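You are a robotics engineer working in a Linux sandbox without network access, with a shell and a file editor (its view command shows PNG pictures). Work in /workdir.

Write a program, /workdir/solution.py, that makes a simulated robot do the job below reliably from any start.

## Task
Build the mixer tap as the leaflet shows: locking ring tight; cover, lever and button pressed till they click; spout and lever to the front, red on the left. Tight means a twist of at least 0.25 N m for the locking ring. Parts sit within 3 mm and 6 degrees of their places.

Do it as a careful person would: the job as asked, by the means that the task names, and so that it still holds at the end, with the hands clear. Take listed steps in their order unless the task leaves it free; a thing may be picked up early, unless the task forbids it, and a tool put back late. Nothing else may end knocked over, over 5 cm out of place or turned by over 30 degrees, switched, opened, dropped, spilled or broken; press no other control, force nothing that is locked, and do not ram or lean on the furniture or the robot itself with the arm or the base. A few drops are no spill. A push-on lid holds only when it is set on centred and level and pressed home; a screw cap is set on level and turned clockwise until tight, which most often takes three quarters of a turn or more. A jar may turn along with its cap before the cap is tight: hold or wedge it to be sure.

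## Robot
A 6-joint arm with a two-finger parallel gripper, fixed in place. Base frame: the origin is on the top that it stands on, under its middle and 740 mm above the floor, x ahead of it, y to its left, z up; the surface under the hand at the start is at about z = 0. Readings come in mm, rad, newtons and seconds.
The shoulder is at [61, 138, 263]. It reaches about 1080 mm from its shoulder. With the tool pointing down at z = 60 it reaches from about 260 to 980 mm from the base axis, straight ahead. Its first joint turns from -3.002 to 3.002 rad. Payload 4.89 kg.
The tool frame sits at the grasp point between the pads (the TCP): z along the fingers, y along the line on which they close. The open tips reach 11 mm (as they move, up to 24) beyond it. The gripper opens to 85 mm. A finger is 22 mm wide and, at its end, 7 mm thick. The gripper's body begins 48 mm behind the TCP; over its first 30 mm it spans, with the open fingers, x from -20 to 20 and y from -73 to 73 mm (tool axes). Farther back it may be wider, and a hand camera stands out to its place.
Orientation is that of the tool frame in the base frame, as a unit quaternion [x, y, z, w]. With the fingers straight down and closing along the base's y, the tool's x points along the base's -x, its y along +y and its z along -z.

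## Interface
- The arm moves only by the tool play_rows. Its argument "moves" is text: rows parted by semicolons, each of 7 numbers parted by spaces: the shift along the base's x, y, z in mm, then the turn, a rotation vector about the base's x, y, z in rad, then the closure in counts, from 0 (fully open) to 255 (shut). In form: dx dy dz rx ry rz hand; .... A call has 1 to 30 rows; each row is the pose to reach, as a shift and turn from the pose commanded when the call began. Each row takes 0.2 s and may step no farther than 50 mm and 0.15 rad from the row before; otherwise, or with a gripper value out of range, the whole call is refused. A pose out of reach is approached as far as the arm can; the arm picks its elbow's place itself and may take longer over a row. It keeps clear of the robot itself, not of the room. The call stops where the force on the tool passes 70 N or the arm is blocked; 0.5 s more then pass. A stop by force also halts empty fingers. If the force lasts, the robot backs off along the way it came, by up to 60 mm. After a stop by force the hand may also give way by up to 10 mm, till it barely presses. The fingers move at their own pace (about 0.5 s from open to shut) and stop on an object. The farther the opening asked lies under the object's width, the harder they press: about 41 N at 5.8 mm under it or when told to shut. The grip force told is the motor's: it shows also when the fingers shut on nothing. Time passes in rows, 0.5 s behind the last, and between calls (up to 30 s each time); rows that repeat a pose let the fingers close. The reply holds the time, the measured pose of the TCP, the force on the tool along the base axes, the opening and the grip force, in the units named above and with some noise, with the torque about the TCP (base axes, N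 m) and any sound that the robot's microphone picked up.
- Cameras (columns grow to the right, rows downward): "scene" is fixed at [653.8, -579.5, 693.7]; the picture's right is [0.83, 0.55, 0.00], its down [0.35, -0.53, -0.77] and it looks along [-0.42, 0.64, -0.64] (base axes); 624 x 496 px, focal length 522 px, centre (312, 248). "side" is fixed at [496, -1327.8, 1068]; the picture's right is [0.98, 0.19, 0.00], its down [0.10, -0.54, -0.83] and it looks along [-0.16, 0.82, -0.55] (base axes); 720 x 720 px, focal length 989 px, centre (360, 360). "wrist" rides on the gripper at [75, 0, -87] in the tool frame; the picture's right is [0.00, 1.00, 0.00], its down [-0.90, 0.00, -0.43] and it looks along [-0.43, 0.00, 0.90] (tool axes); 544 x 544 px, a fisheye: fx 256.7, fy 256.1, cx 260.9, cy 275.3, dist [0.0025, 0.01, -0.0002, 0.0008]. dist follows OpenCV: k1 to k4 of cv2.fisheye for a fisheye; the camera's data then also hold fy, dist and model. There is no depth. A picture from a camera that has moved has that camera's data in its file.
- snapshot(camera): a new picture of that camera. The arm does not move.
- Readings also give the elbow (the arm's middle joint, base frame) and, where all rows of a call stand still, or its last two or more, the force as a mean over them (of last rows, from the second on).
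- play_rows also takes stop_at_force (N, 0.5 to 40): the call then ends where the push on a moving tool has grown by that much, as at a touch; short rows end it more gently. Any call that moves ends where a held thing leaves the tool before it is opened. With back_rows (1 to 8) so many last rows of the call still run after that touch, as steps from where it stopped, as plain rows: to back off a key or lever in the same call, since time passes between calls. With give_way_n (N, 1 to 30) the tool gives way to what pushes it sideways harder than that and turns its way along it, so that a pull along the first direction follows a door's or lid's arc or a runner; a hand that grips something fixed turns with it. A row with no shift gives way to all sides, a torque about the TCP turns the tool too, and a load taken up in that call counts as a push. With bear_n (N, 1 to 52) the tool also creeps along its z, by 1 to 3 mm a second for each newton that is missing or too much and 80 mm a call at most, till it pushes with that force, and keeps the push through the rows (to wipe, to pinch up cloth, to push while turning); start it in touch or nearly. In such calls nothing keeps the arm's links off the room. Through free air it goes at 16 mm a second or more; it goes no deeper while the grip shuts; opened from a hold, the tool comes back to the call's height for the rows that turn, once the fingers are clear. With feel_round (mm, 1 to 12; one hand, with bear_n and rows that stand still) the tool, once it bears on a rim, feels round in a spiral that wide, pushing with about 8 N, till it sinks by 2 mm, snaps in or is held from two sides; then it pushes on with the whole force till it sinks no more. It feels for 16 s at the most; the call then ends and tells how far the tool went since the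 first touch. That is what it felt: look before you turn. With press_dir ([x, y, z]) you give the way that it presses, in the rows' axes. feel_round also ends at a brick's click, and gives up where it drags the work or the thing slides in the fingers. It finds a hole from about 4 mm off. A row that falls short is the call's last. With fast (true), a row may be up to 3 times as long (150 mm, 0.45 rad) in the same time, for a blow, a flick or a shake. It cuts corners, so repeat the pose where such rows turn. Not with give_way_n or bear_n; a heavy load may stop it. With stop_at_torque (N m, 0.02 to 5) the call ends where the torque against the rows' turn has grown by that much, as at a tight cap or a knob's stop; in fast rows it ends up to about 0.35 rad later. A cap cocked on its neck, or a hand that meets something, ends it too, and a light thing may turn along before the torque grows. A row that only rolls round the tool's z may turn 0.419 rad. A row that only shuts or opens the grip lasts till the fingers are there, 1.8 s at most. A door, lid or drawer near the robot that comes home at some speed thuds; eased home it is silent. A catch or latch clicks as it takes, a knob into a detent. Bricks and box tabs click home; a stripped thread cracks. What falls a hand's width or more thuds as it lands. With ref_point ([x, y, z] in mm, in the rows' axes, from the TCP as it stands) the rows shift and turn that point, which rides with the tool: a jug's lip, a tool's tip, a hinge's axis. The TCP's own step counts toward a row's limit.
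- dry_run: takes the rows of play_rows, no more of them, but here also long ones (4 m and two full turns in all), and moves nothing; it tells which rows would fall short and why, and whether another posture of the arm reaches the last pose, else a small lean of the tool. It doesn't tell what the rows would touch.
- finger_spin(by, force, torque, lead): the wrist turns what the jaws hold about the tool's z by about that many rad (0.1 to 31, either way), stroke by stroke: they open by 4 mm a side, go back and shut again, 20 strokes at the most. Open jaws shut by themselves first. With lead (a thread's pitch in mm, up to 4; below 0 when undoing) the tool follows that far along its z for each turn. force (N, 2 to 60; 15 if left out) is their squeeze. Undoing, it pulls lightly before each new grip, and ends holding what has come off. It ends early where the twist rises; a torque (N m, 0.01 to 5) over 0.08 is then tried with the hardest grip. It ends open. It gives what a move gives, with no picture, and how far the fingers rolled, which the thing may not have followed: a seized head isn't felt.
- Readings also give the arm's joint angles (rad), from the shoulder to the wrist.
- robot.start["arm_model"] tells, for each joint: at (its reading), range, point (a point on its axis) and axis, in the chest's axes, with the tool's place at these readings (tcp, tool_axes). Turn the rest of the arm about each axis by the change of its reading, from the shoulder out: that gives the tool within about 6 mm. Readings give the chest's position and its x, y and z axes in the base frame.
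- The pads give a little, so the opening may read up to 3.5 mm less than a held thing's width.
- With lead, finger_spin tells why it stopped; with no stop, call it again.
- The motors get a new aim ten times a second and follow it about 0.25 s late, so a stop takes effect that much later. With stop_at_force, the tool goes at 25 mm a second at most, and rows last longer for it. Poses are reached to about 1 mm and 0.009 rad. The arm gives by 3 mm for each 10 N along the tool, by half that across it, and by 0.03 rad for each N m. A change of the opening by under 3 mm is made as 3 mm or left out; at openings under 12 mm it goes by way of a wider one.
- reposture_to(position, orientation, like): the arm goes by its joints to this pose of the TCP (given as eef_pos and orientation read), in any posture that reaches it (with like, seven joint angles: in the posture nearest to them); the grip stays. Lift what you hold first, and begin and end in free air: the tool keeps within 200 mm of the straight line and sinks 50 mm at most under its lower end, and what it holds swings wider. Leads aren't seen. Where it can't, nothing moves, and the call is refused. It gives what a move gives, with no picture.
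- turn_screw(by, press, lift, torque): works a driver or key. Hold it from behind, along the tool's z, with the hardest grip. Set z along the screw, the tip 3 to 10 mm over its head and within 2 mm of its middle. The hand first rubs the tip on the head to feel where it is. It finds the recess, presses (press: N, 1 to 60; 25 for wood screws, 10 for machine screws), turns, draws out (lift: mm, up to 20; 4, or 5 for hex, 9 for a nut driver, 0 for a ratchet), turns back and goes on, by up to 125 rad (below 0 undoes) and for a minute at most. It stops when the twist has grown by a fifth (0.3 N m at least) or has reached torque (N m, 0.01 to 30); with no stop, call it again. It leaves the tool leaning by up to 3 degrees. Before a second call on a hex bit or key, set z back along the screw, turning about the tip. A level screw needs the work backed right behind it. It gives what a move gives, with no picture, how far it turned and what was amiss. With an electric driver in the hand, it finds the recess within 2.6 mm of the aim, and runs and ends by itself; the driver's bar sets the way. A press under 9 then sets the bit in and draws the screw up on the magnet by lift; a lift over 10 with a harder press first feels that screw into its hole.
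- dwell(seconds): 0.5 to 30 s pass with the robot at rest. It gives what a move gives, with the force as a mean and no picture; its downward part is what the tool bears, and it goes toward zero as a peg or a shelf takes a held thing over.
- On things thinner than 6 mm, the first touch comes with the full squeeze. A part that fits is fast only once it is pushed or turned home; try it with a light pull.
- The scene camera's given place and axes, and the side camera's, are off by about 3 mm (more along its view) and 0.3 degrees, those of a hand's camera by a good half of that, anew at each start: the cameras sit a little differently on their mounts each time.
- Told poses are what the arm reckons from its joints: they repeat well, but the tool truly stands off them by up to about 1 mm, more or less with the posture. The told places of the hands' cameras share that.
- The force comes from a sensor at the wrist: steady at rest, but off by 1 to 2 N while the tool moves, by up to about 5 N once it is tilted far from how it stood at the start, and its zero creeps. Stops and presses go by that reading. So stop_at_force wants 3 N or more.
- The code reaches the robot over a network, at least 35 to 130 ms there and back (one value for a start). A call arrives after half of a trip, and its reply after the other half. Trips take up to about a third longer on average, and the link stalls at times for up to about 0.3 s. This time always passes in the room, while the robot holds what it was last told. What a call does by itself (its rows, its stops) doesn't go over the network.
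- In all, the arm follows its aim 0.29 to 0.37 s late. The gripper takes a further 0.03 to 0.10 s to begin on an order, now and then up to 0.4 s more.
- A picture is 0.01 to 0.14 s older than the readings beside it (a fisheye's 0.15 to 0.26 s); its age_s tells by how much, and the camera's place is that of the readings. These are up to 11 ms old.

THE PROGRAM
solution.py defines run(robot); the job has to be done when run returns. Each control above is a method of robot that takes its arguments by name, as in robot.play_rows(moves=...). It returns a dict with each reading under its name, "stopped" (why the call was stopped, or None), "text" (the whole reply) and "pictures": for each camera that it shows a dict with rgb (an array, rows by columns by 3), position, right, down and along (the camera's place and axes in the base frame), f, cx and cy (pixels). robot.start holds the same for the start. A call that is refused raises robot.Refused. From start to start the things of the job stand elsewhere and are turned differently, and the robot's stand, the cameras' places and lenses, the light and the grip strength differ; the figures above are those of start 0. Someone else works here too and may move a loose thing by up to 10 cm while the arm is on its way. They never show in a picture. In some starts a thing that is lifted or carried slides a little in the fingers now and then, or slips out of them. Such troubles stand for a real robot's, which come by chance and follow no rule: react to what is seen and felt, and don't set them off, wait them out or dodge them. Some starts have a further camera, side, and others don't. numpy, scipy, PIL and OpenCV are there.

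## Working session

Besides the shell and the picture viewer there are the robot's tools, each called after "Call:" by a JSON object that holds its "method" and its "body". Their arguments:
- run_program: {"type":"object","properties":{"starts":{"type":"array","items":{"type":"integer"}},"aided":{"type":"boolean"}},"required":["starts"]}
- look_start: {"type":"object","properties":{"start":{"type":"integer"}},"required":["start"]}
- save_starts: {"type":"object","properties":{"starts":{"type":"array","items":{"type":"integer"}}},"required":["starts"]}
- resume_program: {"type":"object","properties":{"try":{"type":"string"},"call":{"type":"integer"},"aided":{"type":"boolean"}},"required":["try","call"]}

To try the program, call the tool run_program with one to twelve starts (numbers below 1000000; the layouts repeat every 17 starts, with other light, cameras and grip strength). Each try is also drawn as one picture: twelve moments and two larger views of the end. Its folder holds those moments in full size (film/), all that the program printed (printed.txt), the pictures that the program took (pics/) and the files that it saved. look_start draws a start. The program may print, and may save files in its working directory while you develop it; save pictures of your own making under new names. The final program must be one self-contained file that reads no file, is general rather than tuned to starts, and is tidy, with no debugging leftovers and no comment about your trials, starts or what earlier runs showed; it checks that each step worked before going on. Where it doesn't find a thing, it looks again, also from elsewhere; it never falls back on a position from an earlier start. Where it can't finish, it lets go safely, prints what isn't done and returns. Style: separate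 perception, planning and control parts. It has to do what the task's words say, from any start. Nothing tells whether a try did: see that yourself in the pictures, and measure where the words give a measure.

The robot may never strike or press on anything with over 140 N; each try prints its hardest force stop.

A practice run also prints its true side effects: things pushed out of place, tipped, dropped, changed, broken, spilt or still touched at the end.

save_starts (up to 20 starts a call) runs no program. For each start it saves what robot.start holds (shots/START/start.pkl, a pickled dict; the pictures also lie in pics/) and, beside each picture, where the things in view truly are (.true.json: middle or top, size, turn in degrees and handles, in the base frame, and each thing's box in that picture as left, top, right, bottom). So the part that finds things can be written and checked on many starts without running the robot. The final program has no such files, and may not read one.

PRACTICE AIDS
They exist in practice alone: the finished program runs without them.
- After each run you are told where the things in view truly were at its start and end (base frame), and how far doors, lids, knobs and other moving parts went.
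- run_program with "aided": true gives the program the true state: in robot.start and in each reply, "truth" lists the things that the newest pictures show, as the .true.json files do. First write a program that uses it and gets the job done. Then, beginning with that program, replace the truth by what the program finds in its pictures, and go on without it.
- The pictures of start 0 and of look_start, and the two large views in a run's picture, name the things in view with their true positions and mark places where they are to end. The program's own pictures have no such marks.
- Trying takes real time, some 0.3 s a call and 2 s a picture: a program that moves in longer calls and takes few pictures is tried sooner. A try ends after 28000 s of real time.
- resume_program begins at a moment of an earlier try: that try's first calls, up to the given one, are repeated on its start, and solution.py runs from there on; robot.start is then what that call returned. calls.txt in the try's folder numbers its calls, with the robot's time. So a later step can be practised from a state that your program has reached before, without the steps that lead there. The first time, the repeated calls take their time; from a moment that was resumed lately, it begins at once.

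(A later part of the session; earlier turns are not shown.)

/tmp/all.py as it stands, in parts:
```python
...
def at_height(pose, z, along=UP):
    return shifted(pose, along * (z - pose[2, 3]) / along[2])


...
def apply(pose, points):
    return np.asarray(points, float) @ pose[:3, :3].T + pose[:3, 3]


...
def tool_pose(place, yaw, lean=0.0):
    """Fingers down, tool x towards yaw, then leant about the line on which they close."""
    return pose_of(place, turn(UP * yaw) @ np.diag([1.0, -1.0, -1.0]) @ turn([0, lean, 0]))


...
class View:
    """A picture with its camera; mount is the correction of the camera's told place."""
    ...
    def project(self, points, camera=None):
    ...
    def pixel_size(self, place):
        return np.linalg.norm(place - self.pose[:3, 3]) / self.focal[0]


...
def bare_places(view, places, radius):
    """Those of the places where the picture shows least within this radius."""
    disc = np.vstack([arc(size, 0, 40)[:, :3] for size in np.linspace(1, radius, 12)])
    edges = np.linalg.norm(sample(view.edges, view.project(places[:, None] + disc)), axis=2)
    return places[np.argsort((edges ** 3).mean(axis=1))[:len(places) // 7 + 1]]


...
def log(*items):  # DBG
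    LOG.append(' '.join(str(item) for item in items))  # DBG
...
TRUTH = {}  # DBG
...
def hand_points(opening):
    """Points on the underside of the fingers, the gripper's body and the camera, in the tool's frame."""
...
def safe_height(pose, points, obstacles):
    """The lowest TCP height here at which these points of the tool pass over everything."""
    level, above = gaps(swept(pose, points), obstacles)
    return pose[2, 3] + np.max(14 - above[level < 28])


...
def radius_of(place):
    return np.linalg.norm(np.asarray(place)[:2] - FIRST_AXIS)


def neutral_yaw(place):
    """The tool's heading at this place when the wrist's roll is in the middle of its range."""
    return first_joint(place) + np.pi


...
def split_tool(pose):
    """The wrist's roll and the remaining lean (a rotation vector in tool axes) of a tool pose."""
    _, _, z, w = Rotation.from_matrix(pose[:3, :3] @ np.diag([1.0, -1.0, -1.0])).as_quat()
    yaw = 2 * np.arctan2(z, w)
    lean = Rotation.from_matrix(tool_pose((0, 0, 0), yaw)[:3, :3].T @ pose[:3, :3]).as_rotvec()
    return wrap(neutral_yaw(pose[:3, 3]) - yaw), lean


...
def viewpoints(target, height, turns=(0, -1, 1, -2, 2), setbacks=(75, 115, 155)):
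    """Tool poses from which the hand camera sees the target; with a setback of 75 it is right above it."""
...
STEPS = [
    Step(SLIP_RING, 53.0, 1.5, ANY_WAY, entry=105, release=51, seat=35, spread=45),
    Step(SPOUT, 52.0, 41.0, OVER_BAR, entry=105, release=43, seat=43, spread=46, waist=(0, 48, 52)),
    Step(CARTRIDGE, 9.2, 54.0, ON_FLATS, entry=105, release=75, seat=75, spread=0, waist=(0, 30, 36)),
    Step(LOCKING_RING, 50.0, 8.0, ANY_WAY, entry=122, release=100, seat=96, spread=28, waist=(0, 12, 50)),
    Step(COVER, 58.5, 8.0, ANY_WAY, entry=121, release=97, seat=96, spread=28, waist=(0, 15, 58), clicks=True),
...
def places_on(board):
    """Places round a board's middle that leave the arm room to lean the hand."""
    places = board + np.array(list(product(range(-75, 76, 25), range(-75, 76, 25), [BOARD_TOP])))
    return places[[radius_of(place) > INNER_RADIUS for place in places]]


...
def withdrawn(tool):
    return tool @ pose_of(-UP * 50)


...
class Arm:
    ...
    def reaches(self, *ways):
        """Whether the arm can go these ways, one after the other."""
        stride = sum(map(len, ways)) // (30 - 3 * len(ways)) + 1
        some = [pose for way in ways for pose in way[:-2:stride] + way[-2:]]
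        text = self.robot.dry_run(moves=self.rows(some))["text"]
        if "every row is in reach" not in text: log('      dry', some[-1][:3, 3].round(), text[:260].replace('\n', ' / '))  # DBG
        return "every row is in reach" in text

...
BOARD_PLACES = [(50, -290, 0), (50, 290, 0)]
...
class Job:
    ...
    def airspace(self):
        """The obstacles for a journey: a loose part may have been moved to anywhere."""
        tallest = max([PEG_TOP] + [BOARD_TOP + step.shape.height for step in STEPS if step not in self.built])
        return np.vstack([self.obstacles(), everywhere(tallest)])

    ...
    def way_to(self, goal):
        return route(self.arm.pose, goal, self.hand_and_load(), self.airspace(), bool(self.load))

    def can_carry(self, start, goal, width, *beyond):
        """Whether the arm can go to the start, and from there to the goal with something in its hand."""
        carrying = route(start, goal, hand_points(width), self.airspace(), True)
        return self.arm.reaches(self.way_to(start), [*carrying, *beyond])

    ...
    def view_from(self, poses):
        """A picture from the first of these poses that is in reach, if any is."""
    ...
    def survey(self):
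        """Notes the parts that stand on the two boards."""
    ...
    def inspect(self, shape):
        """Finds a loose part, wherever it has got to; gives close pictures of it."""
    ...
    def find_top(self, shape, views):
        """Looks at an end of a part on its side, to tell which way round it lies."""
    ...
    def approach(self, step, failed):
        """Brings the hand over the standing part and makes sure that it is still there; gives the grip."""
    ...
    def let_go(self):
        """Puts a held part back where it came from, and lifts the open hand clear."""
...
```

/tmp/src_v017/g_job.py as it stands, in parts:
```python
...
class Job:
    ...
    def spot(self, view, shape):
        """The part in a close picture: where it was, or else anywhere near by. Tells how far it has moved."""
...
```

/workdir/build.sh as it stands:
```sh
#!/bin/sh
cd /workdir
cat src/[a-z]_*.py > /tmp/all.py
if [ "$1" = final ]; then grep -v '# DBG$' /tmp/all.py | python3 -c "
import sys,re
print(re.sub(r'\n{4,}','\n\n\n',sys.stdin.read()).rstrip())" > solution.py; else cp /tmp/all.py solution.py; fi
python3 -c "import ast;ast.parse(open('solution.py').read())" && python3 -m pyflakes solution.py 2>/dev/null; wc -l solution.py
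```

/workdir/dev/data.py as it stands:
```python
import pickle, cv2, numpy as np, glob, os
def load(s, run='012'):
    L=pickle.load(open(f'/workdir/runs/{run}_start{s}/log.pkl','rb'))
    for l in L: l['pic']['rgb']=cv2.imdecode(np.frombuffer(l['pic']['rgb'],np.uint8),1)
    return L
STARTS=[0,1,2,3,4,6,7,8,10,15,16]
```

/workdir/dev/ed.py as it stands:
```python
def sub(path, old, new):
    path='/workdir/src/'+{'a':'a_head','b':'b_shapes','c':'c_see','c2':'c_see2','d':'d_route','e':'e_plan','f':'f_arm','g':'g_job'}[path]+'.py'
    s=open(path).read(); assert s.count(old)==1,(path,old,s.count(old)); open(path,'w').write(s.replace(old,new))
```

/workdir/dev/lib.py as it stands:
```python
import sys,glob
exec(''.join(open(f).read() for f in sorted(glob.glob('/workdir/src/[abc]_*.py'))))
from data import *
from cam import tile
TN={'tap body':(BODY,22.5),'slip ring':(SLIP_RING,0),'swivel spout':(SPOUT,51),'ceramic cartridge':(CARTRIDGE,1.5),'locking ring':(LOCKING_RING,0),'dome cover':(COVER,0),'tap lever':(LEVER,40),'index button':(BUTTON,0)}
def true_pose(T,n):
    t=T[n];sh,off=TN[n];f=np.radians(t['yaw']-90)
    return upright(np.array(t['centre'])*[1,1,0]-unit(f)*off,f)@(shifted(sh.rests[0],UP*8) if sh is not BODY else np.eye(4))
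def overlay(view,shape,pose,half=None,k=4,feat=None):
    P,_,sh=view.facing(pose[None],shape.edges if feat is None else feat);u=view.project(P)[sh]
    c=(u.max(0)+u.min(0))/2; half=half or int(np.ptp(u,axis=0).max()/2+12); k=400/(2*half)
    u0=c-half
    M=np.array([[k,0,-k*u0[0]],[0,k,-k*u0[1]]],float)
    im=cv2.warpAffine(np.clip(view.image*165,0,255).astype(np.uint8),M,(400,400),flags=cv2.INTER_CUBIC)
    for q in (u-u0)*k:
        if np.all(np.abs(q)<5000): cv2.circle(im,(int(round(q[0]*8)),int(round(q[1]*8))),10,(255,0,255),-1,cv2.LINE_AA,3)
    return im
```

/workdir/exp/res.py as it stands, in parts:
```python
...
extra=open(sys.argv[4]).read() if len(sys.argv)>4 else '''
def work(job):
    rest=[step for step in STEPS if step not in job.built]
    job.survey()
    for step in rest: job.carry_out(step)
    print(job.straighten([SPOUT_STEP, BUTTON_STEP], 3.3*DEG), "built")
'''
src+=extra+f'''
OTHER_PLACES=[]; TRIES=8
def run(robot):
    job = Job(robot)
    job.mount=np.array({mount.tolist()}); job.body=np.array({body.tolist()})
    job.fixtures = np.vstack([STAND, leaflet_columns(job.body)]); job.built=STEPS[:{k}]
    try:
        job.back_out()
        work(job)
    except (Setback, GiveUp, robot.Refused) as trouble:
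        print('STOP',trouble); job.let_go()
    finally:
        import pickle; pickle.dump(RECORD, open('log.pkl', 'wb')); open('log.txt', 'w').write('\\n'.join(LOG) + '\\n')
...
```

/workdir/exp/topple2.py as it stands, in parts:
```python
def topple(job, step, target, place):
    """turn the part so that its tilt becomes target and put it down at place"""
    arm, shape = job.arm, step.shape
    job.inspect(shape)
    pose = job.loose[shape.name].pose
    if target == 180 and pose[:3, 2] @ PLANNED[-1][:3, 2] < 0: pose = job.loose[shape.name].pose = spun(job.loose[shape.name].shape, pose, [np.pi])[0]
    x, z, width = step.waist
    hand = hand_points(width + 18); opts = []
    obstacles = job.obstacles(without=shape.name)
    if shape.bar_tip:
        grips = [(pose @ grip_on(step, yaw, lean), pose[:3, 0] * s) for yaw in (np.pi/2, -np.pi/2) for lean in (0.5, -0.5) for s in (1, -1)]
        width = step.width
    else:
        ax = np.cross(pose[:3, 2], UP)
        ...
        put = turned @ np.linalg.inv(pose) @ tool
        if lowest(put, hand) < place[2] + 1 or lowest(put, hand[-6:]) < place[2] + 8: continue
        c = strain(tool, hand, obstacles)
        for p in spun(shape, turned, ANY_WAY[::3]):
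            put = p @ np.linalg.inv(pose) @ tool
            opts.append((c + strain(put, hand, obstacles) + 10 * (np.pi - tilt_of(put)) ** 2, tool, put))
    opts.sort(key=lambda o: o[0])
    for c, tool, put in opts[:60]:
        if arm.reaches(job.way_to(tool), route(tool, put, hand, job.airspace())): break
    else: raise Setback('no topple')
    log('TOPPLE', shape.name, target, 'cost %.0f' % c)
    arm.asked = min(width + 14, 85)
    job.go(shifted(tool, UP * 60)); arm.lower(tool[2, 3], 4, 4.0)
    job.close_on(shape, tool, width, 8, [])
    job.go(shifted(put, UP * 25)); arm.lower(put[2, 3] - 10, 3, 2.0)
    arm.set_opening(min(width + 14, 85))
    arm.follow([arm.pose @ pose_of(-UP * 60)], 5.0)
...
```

View /tmp/a.png

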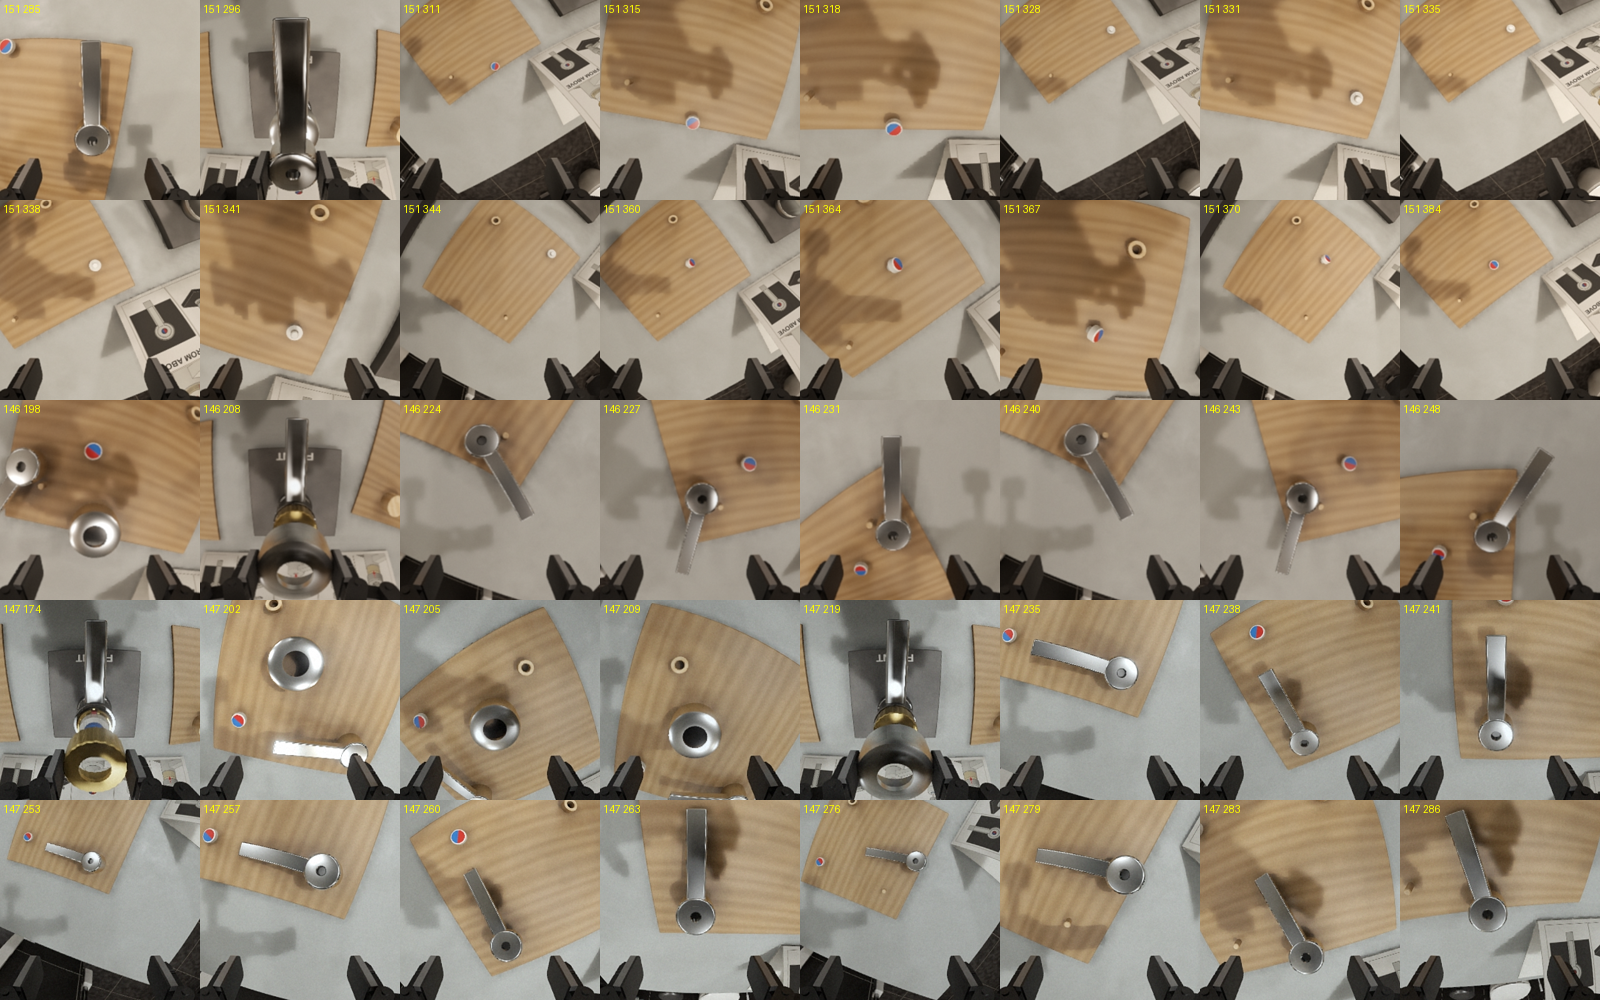

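```bash
cd /workdir; grep -n "survey" -B3 runs/064_start133/log.txt | cut -c1-100; sed -n 20,32p runs/064_start133/calls.txt | tr '\n' ';'; python3 - <<'EOF'
s=open('exp/topple2.py').read()
s=s[:s.index('def work(job)')]
s=s.replace("PLANNED[-1][:3, 2] < 0:","PLANNED[-1][:3, 2] < 0 and False:")
s+='''
def work(job):
    job.survey()
    step = STEPS[4]
    for targets in ([90], [90, 180]):
        try:
            board = apply(job.body, BOARD_PLACES[0]) if np.linalg.norm(apply(job.body, BOARD_PLACES[0]) - job.loose['cover'].middle) < 200 else apply(job.body, BOARD_PLACES[1])
            for target in targets:
                place = bare_places(job.view_from(viewpoints(board, 250)), places_on(board), 45)[0]
                topple(job, step, target, place)
            log('RIGHT')
            job.approach(step, [])
            print(targets, 'stands')
        except (Setback, GiveUp) as e:
            print(targets, e); job.let_go()
            if isinstance(e, GiveUp): return
PLANNED=[]
'''
s=s.replace("    job.inspect(shape)\n    pose = job.loose[shape.name].pose\n    if target","    views = job.inspect(shape)\n    if job.loose[shape.name].on_its_side: job.find_top(shape, views)\n    pose = job.loose[shape.name].pose\n    if target")
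s=s.replace("job.airspace())): break","job.airspace(), True)): break")
open('exp/cover.py','w').write(s)
EOF
python3 exp/res.py 064 133 0 exp/cover.py
```

```text
17-      t28 [ 295.8 -372.4  250. ] F[-0.3 -0.1 -0.5] w85.2 
18-      t29 [ 189.3 -378.5  250.2] F[ 0.  -0.1  0.2] w85.2 
19-      picture
20:survey {'slip ring': ([778, -245, 24], 0.91), 'cover': ([258, -239, 38], 0.82), 'cartridge': ([72
20 22.6 s play_rows;21 22.6 s snapshot;22 23.8 s dry_run;23 27.5 s play_rows;24 29.0 s play_rows;25 29.1 s snapshot;26 30.1 s dry_run;27 33.9 s play_rows;28 35.7 s play_rows;29 35.8 s snapshot;30 35.9 s dry_run;31 38.2 s play_rows;32 38.3 s snapshot;
```

Call:
{"method": "resume_program", "body": {"try": "064_start133", "call": 25, "aided": true}}

```text
start 133: the program ran to its end; ended at 334 s after 329 calls; force stops 0; side effects: none; picture: runs/066_start133/film.png
truly, at the start (base frame, mm): slip ring middle [779.0, -245.0, 19.0], turned -179.0 degrees; swivel spout middle [656.0, -330.0, 35.0], turned -179.0 degrees; ceramic cartridge middle [720.0, -320.0, 44.0], turned -84.0 degrees; locking ring middle [275.0, -398.0, 21.0], turned 123.0 degrees; dome cover middle [260.0, -239.0, 23.0], turned -18.0 degrees; tap lever middle [148.0, -393.0, 30.0], turned -37.0 degrees; index button middle [287.0, -311.0, 16.0], turned -69.0 degrees
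truly, at the end (base frame, mm): slip ring middle [779.0, -245.0, 19.0], turned -179.0 degrees; swivel spout middle [656.0, -330.0, 35.0], turned -179.0 degrees; ceramic cartridge middle [720.0, -320.0, 44.0], turned -84.0 degrees; locking ring middle [275.0, -398.0, 21.0], turned 123.0 degrees; dome cover middle [114.0, -303.0, 23.0], turned 103.0 degrees; tap lever middle [143.0, -398.0, 19.0], turned -40.0 degrees; index button middle [287.0, -311.0, 16.0], turned -69.0 degrees; lever board middle [188.0, -316.0, 11.0], turned -180.0 degrees; tap body middle [480.0, -330.0, 53.0], turned -180.0 degrees; leaflet middle [480.0, -552.0, 133.0], turned -180.0 degrees
[90] stands
[90, 180] the cover is nowhere to be seen
```

```bash
cd /workdir; grep -v "^      " runs/066_start133/log.txt | cut -c1-190 | head -90
```

```text
survey {'slip ring': ([779, -245, 24], 0.91), 'cartridge': ([722, -320, 80], 0.8), 'cover': ([258, -239, 38], 0.79), 'locking ring': ([273, -397, 34], 0.78), 'button': ([286, -311, 22], 0.72
   spot cover 0.85 [ 258.9 -238.8   37.9] tilt 0.5 [0.85, 0.85] [0.7 0.3 -0.0 | 0.3 0.6 1.6]
TOPPLE cover 90 cost 8
   TRUTH dome cover [260.0, -239.0, 23.0] -> [203.0, -315.0, 37.0] yaw -18.0 -60.0 tilt 90
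RIGHT
   search cover [ 215. -304.    8.] []
   search cover [ 215. -304.    8.] [([202, -316, 41], 90, 0.53), ([417, -374, 38], 179, 0.32)]
   spot cover 0.49 [ 201.8 -314.8   38.8] tilt 91.2 [0.49, 0.49] [0.1 0.7 -3.1 | 0.2 -1.9 0.5]
   spot cover 0.49 [ 202.1 -314.9   37.1] tilt 91.4 [0.49, 0.51, 0.39] [0.3 0.7 -4.8 | 4.5 0.4 0.5]
   hole 0.50 slant 0.45 was facing False
   stand up: pick lean 34 put lean 56 tilt 90 -> 0 [ 0.  -0.  11.3  1. ]
   TRUTH dome cover [203.0, -315.0, 37.0] -> [213.0, -253.0, 23.0] yaw -60.0 18.0 tilt 0
   search cover [ 214. -253.   22.] [([213, -253, 38], 0, 0.77), ([213, -254, 37], 169, 0.59), ([419, -259, 33], 89, 0.44)]
   spot cover 0.86 [ 212.6 -253.5   37.4] tilt 0.3 [0.87, 0.86] [-0.2 -0.1 -0.8 | -0.5 0.3 1.1]
   grip yaw 90 lean 0 room 21.4
   above 0.87 last 0.85 [ 212.6 -253.5   37.1] tilt 0.4 [0.1 0.0 -0.3 | 0.5 -0.1 -0.1]
   settled 0.86 [-0.1 0.2 0.9 | -0.3 -0.1 0.9]
   spot cover 0.85 [ 212.7 -253.6   37.3] tilt 0.5 [0.88, 0.85] [0.2 -0.2 -0.7 | 0.1 0.5 0.0]
TOPPLE cover 90 cost 8
   TRUTH dome cover [213.0, -253.0, 23.0] -> [224.0, -333.0, 37.0] yaw 18.0 -75.0 tilt 90
   search cover [ 240. -329.    8.] []
   search cover [ 240. -329.    8.] [([221, -331, 41], 90, 0.52), ([420, -376, 39], 179, 0.29)]
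   spot cover 0.47 [ 222.4 -333.2   37.3] tilt 89.9 [0.47, 0.6] [31.8 6.1 -3.8 | 1.1 -5.9 -179.2]
   spot cover 0.45 [ 222.7 -334.    37.2] tilt 89.8 [0.45, 0.52, 0.45] [32.2 5.2 -3.8 | -0.7 1.7 -179.7]
   spot cover 0.46 [ 222.7 -334.1   37.2] tilt 89.7 [0.46, 0.59, 0.42, 0.61] [32.2 5.2 -3.8 | 2.1 -8.5 -179.3]
   hole 0.32 slant 0.45 was facing True
TOPPLE cover 180 cost 152
RIGHT
   search cover [ 115. -304.    8.] []
   search cover [ 115. -304.    8.] []
   search cover [ 770. -303.    0.] []
   search cover [ 190. -304.    0.] []
   search cover [ 770. -303.    0.] []
   search cover [ 190. -304.    0.] []
```

```bash
cd /workdir/dev; python3 - <<'EOF'
from lib import *
from PIL import Image
L=load(133,'066')
D=[r for r in L if r['tag']=='data' and r['target']==180]+[r for r in L if r['tag']=='survey'][-6:-4]
print(len(D), D[-1]['truth'].get('dome cover'))
ims=[]
for r in D:
    v=View(r['pic'],r['mount']); c=v.project(np.array([114.,-303,30])); k=int(45/v.pixel_size(np.array([114.,-303,30])))
    a=cv2.getRectSubPix(np.asarray(r['pic']['rgb']),(2*k,2*k),tuple(map(float,c)))
    ims.append(cv2.resize(a,(300,300),interpolation=cv2.INTER_CUBIC))
while len(ims)<8: ims.append(np.zeros((300,300,3),np.uint8))
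Image.fromarray(np.vstack([np.hstack(ims[:4]),np.hstack(ims[4:8])])).save('/tmp/a.png')
EOF
```

```text
2 {'name': 'dome cover', 'centre': [203.0, -315.0, 37.0], 'size': [57.0, 57.0, 30.0], 'yaw': -60.0, 'tilt': 90, 'foot_top_z': [-3.0, 78.0]}
```

View /tmp/a.png

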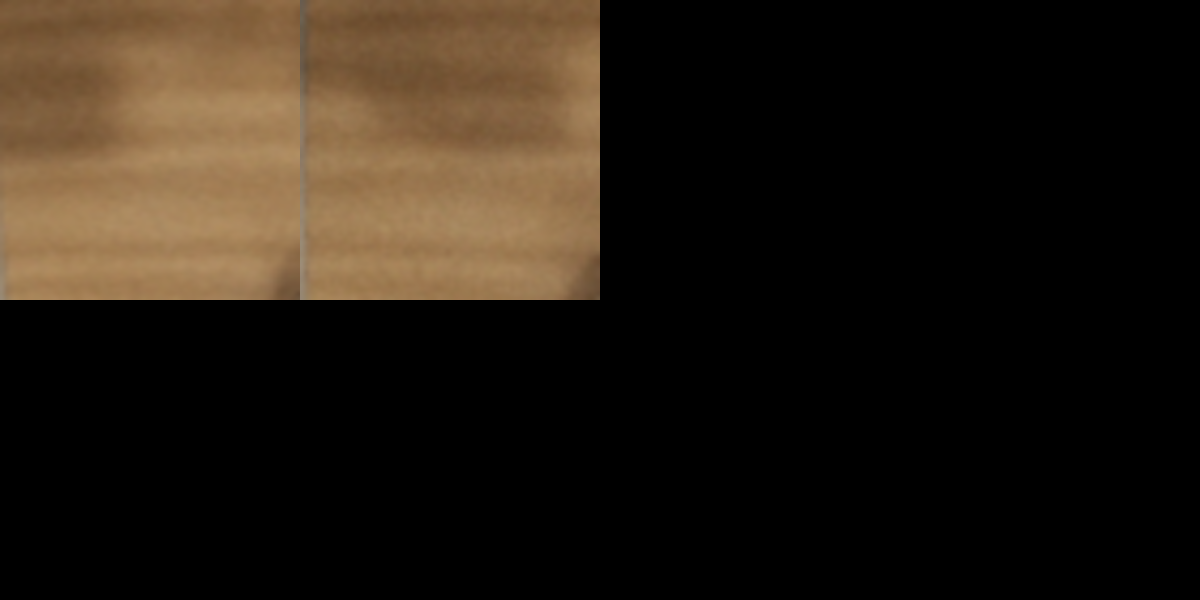

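```bash
cd /workdir; sed -n '/TOPPLE cover 180/,$p' runs/066_start133/log.txt | cut -c1-330 | head -24
```

```text
TOPPLE cover 180 cost 152
      t297 [ 216.5 -335.5  106.5] F[-0.1 -0.7  0.1] w72.4 
      t300 [ 212.5 -336.5  108.2] F[-0.7  0.5  0.1] w72.4 
      t304 [ 212.5 -337.    48.4] F[-1.2  0.1  0. ] w72.4 
      t305 [ 212.4 -337.    48.5] F[-1.5 -0.1  0.4] w57.6 
      t306 [ 212.4 -337.    48.6] F[-1.4 -0.1  0.6] w57.6 
      t310 [ 158.6 -324.7  140.5] F[-0.9  0.6 -0.9] w57.6 
      t314 [ 108.6 -312.9   61.4] F[-0.8  2.7 -1.3] w57.6 
      t317 [ 108.8 -312.7   35.1] F[-0.8  2.2  0.1] w57.6 stopped in row 16: FORCE; 's line, as far along as the tool got
      t319 [ 108.8 -312.7   35.1] F[-1.3  2.1 -1.3] w72.4 
      t322 [  81.1 -360.7   58.1] F[-0.9  2.7 -1.1] w72.4 
      t324 [  81.3 -360.3  110.7] F[-0.7  2.  -1.5] w72.4 
      dry [  95. -376.  250.] would fall short: row 2, 3, 4 (row 2: the arm would meet the robot's body; short by 0.0 mm and 1.082 rad; another posture of the arm reaches the last pose)
      dry [ 165. -359.  250.] would fall short: row 2, 3, 4, 5, 6 (row 2: the arm would meet the robot's body; short by 0.0 mm and 1.082 rad; another posture of the arm reaches the last pose)
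      dry [  43. -326.  250.] would fall short: row 2, 3, 4, 5, 6 (row 2: the arm would meet the robot's body; short by 0.0 mm and 1.082 rad; no clear posture reaches the last pose from here; it does with the tool turned by [-0.227, 0.122, 0.0] rad about the base axes)
      dry [ 115. -304.  250.] would fall short: row 2, 3, 4, 5, 6, 7, 8 (row 2: the arm would meet the robot's body; short by 0.0 mm and 1.082 rad; another posture of the arm reaches the last pose)
      dry [ 115. -304.  250.] would fall short: row 2, 3, 4, 5, 6, 7 (row 2: the arm would meet the robot's body; short by 0.0 mm and 1.082 rad; another posture of the arm reaches the last pose)
      dry [ 216. -414.  250.] would fall short: row 2, 3, 4, 5 (row 2: the arm would meet the robot's body; short by 0.0 mm and 1.082 rad; another posture of the arm reaches the last pose)
      dry [ -28. -349.  250.] would fall short: row 2, 3, 4, 5, 6, 7, 8 (row 2: the arm would meet the robot's body; short by 0.0 mm and 1.082 rad; no clear posture reaches the last pose from here; it does with the tool turned by [0.506, 0.157, 0.0] rad about the base axes)
      dry [  95. -376.  110.] would fall short: row 2, 3, 4 (row 2: the arm would meet the robot's body; short by 0.0 mm and 1.082 rad; another posture of the arm reaches the last pose)
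      dry [ 165. -359.  110.] would fall short: row 2, 3, 4, 5 (row 2: the arm would meet the robot's body; short by 0.0 mm and 1.082 rad; another posture of the arm reaches the last pose)
      dry [  43. -326.  110.] would fall short: row 2, 3, 4, 5, 6 (row 2: the arm would meet the robot's body; short by 0.0 mm and 1.082 rad; no clear posture reaches the last pose from here; it does with the tool turned by [-0.227, 0.122, 0.0] rad about the base axes)
      dry [ 117. -308.  110.] would fall short: row 2, 3, 4, 5, 6, 7, 8 (row 2: the arm would meet the robot's body; short by 0.0 mm and 1.082 rad; another posture of the arm reaches the last pose)
      dry [ 110. -306.  110.] would fall short: row 2, 3, 4, 5, 6 (row 2: the arm would meet the robot's body; short by 0.0 mm and 1.082 rad; another posture of the arm reaches the last pose)
```

```bash
cd /workdir/dev; cat > /tmp/e.py <<'EOF'
from ed import sub
sub('d','''def route(start, goal, points, obstacles, loaded):''','''def out_of_lean(start, points, obstacles):
    """Waypoints: straight up till there is room, then upright on the spot."""
    place = start[:3, 3]
    turning = [start, tool_pose(place, neutral_yaw(place) - split_tool(start)[0])]
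    height = max(place[2], *(safe_height(pose, points, obstacles) for pose in turning))
    return [at_height(pose, height) for pose in turning]


def route(start, goal, points, obstacles, loaded):''')
sub('d','''        turning = [start, tool_pose(a, neutral_yaw(a) - roll0)]
        height = max(a[2], *(safe_height(pose, points, obstacles) for pose in turning))
        leant, level = (at_height(pose, height) for pose in turning)
''','''        leant, level = out_of_lean(start, points, obstacles)
''')
sub('g','''        """Whether the arm can go to the start, and from there to the goal with something in its hand."""
        carrying = route(start, goal, hand_points(width), self.airspace(), True)
        return self.arm.reaches(self.way_to(start), [*carrying, *beyond])
''','''        """Whether the arm can go to the start, carry something from there to the goal, and go the ways beyond."""
        carrying = route(start, goal, hand_points(width), self.airspace(), True)
        return self.arm.reaches(self.way_to(start), carrying, *beyond)
''')
sub('g','''            if self.can_carry(tool, put, step.waist[2], withdrawn(put)):
''','''            leaving = [withdrawn(put), *out_of_lean(withdrawn(put), hand_points(85), self.airspace())]
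            if self.can_carry(tool, put, step.waist[2], leaving):
''')
EOF
python3 - < /tmp/e.py; cd ..; python3 - <<'EOF'
s=open('exp/cover.py').read()
s=s.replace("job.airspace(), True)): break","job.airspace(), True), [withdrawn(put), *out_of_lean(withdrawn(put), hand_points(85), job.airspace())]): break")
s=s.replace("for targets in ([90], [90, 180]):","for targets in ([90, 180],):")
s=s.replace("places_on(board), 45)[0]","places_on(board)[[radius_of(p) > 350 for p in places_on(board)]], 45)[0]")
open('exp/cover.py','w').write(s)
EOF
grep -n "survey {" -B2 runs/064_start137/log.txt | cut -c1-80;  grep snapshot runs/064_start137/calls.txt | sed -n 6,9p; python3 exp/res.py 064 137 0 exp/cover.py
```

```text
18-      t31 [ 321.6 -482.3  250.2] F[0.2 0.3 0.3] w85.1 
19-      picture
20:survey {'slip ring': ([213, 236, 23], 0.92), 'locking ring': ([210, -307, 32]
17 18.2 s snapshot
21 24.4 s snapshot
25 31.2 s snapshot
29 39.0 s snapshot
```

Call:
{"method": "resume_program", "body": {"try": "064_start137", "call": 25, "aided": true}}

```text
start 137: the program ran to its end; ended at 330 s after 169 calls; force stops 0; side effects: none; picture: runs/067_start137/film.png
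truly, at the start (base frame, mm): slip ring middle [214.0, 236.0, 19.0], turned -79.0 degrees; swivel spout middle [319.0, 128.0, 35.0], turned -79.0 degrees; ceramic cartridge middle [383.0, 234.0, 44.0], turned -178.0 degrees; locking ring middle [211.0, -307.0, 21.0], turned 67.0 degrees; dome cover middle [241.0, -429.0, 23.0], turned -98.0 degrees; tap lever middle [366.0, -468.0, 30.0], turned -54.0 degrees; index button middle [241.0, -508.0, 16.0], turned -102.0 degrees; leaflet middle [561.0, -82.0, 133.0], turned -90.0 degrees; tap body middle [330.0, -120.0, 53.0], turned -90.0 degrees; spout board middle [285.0, 183.0, 19.0], turned -79.0 degrees
truly, at the end (base frame, mm): slip ring middle [214.0, 236.0, 19.0], turned -79.0 degrees; swivel spout middle [319.0, 128.0, 35.0], turned -79.0 degrees; ceramic cartridge middle [383.0, 234.0, 44.0], turned -178.0 degrees; locking ring middle [211.0, -307.0, 21.0], turned 67.0 degrees; dome cover middle [253.0, -458.0, 23.0], turned 87.0 degrees; tap lever middle [360.0, -472.0, 19.0], turned -54.0 degrees; index button middle [241.0, -508.0, 16.0], turned -102.0 degrees; lever board middle [303.0, -425.0, 11.0], turned -98.0 degrees; tap body middle [330.0, -120.0, 53.0], turned -90.0 degrees
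[90, 180] stands
```

```bash
cd /workdir; grep -v "^      " runs/067_start137/log.txt | cut -c1-190 | head -60
```

```text
survey {'slip ring': ([213, 236, 23], 0.93), 'locking ring': ([210, -307, 33], 0.87), 'spout': ([366, 138, 61], 0.83), 'cover': ([241, -428, 38], 0.8), 'button': ([240, -507, 22], 0.75), 'le
   TRUTH dome cover [241.0, -429.0, 23.0] -> [303.0, -454.0, 23.0] yaw -98.0 -99.0 tilt 0
   spot cover 0.01 [ 240.8 -438.5   38.4] tilt 0.6 [0.1, 0.01] [-0.1 -10.1 0.4 | -0.0 0.4 0.0]
   search cover [ 241. -428.   38.] [([301, -453, 39], 0, 0.83), ([301, -453, 37], 170, 0.62), ([318, -466, 38], 89, 0.42)]
   spot cover 0.79 [ 302.2 -453.5   37.8] tilt 1.0 [0.79, 0.84] [0.8 -0.8 -1.5 | 0.8 0.7 3.4]
TOPPLE cover 90 cost 9
   TRUTH dome cover [303.0, -454.0, 23.0] -> [320.0, -372.0, 37.0] yaw -99.0 -30.0 tilt 90
   search cover [ 328. -360.    8.] []
   search cover [ 328. -360.    8.] [([319, -372, 41], 90, 0.49), ([374, -179, 39], 179, 0.4)]
   spot cover 0.57 [ 318.2 -371.    39.7] tilt 89.1 [0.57, 0.58] [-0.5 0.7 -1.0 | 0.3 -1.3 0.2]
   hole 0.40 slant 0.47 was facing True
TOPPLE cover 180 cost 32
   TRUTH dome cover [320.0, -372.0, 37.0] -> [251.0, -435.0, 23.0] yaw -30.0 -143.0 tilt 180
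   TRUTH tap lever [366.0, -468.0, 30.0] -> [360.0, -472.0, 19.0] yaw -54.0 -54.0 tilt 24
RIGHT
   search cover [ 253. -435.    8.] [([251, -433, 39], 180, 0.81), ([251, -434, 37], 0, 0.66)]
   spot cover 0.82 [ 251.2 -433.8   38.3] tilt 179.4 [0.82, 0.82] [0.2 -0.8 -0.6 | -0.6 0.3 2.2]
   stand up: pick lean 34 put lean 65 tilt 179 -> 81 [ 3.   0.  11.3  1. ]
   TRUTH dome cover [251.0, -435.0, 23.0] -> [308.0, -355.0, 37.0] yaw -143.0 151.0 tilt 90
   search cover [ 296. -371.   36.] [([307, -356, 42], 90, 0.51)]
   spot cover 0.53 [ 307.1 -355.4   39.4] tilt 90.0 [0.53, 0.55] [0.1 0.3 -2.1 | -1.3 -2.9 0.1]
   spot cover 0.60 [ 305.8 -355.2   37.8] tilt 90.9 [0.51, 0.6, 0.72] [-1.1 0.5 -4.0 | -0.9 -0.2 -0.3]
   hole 0.32 slant 0.46 was facing True
   stand up: pick lean 34 put lean 55 tilt 90 -> 0 [ 0.   0.  11.3  1. ]
   TRUTH dome cover [308.0, -355.0, 37.0] -> [253.0, -458.0, 23.0] yaw 151.0 87.0 tilt 0
   search cover [ 253. -459.   22.] [([252, -457, 38], 1, 0.82), ([253, -457, 37], 168, 0.62)]
   spot cover 0.74 [ 252.9 -457.6   37.6] tilt 0.8 [0.74, 0.84] [0.5 -0.6 -0.9 | 0.2 0.3 0.8]
   grip yaw 105 lean 0 room 22.7
   above 0.83 last 0.88 [ 252.9 -457.5   37.5] tilt 0.1 [0.0 0.0 -0.1 | -0.1 -0.8 1.0]
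   settled 0.83 [-0.1 0.1 0.5 | 0.1 -0.0 -0.0]
```

```bash
cd /workdir; ./build.sh final; awk 'length>120' solution.py | wc -l; grep -c "DBG\|TRUTH\|pickle" solution.py; diff /tmp/final_a.py solution.py; cp solution.py /tmp/final_b.py
```

```text
1931 solution.py
0
0
876a877,884
> def out_of_lean(start, points, obstacles):
>     """Waypoints: straight up till there is room, then upright on the spot."""
>     place = start[:3, 3]
>     turning = [start, tool_pose(place, neutral_yaw(place) - split_tool(start)[0])]
>     height = max(place[2], *(safe_height(pose, points, obstacles) for pose in turning))
>     return [at_height(pose, height) for pose in turning]
> 
> 
885,887c893
<         turning = [start, tool_pose(a, neutral_yaw(a) - roll0)]
<         height = max(a[2], *(safe_height(pose, points, obstacles) for pose in turning))
<         leant, level = (at_height(pose, height) for pose in turning)
---
>         leant, level = out_of_lean(start, points, obstacles)
1387c1393
<         """Whether the arm can go to the start, and from there to the goal with something in its hand."""
---
>         """Whether the arm can go to the start, carry something from there to the goal, and go the ways beyond."""
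1389c1395
<         return self.arm.reaches(self.way_to(start), [*carrying, *beyond])
---
>         return self.arm.reaches(self.way_to(start), carrying, *beyond)
1635c1641,1642
<             if self.can_carry(tool, put, step.waist[2], withdrawn(put)):
---
>             leaving = [withdrawn(put), *out_of_lean(withdrawn(put), hand_points(85), self.airspace())]
>             if self.can_carry(tool, put, step.waist[2], leaving):
```

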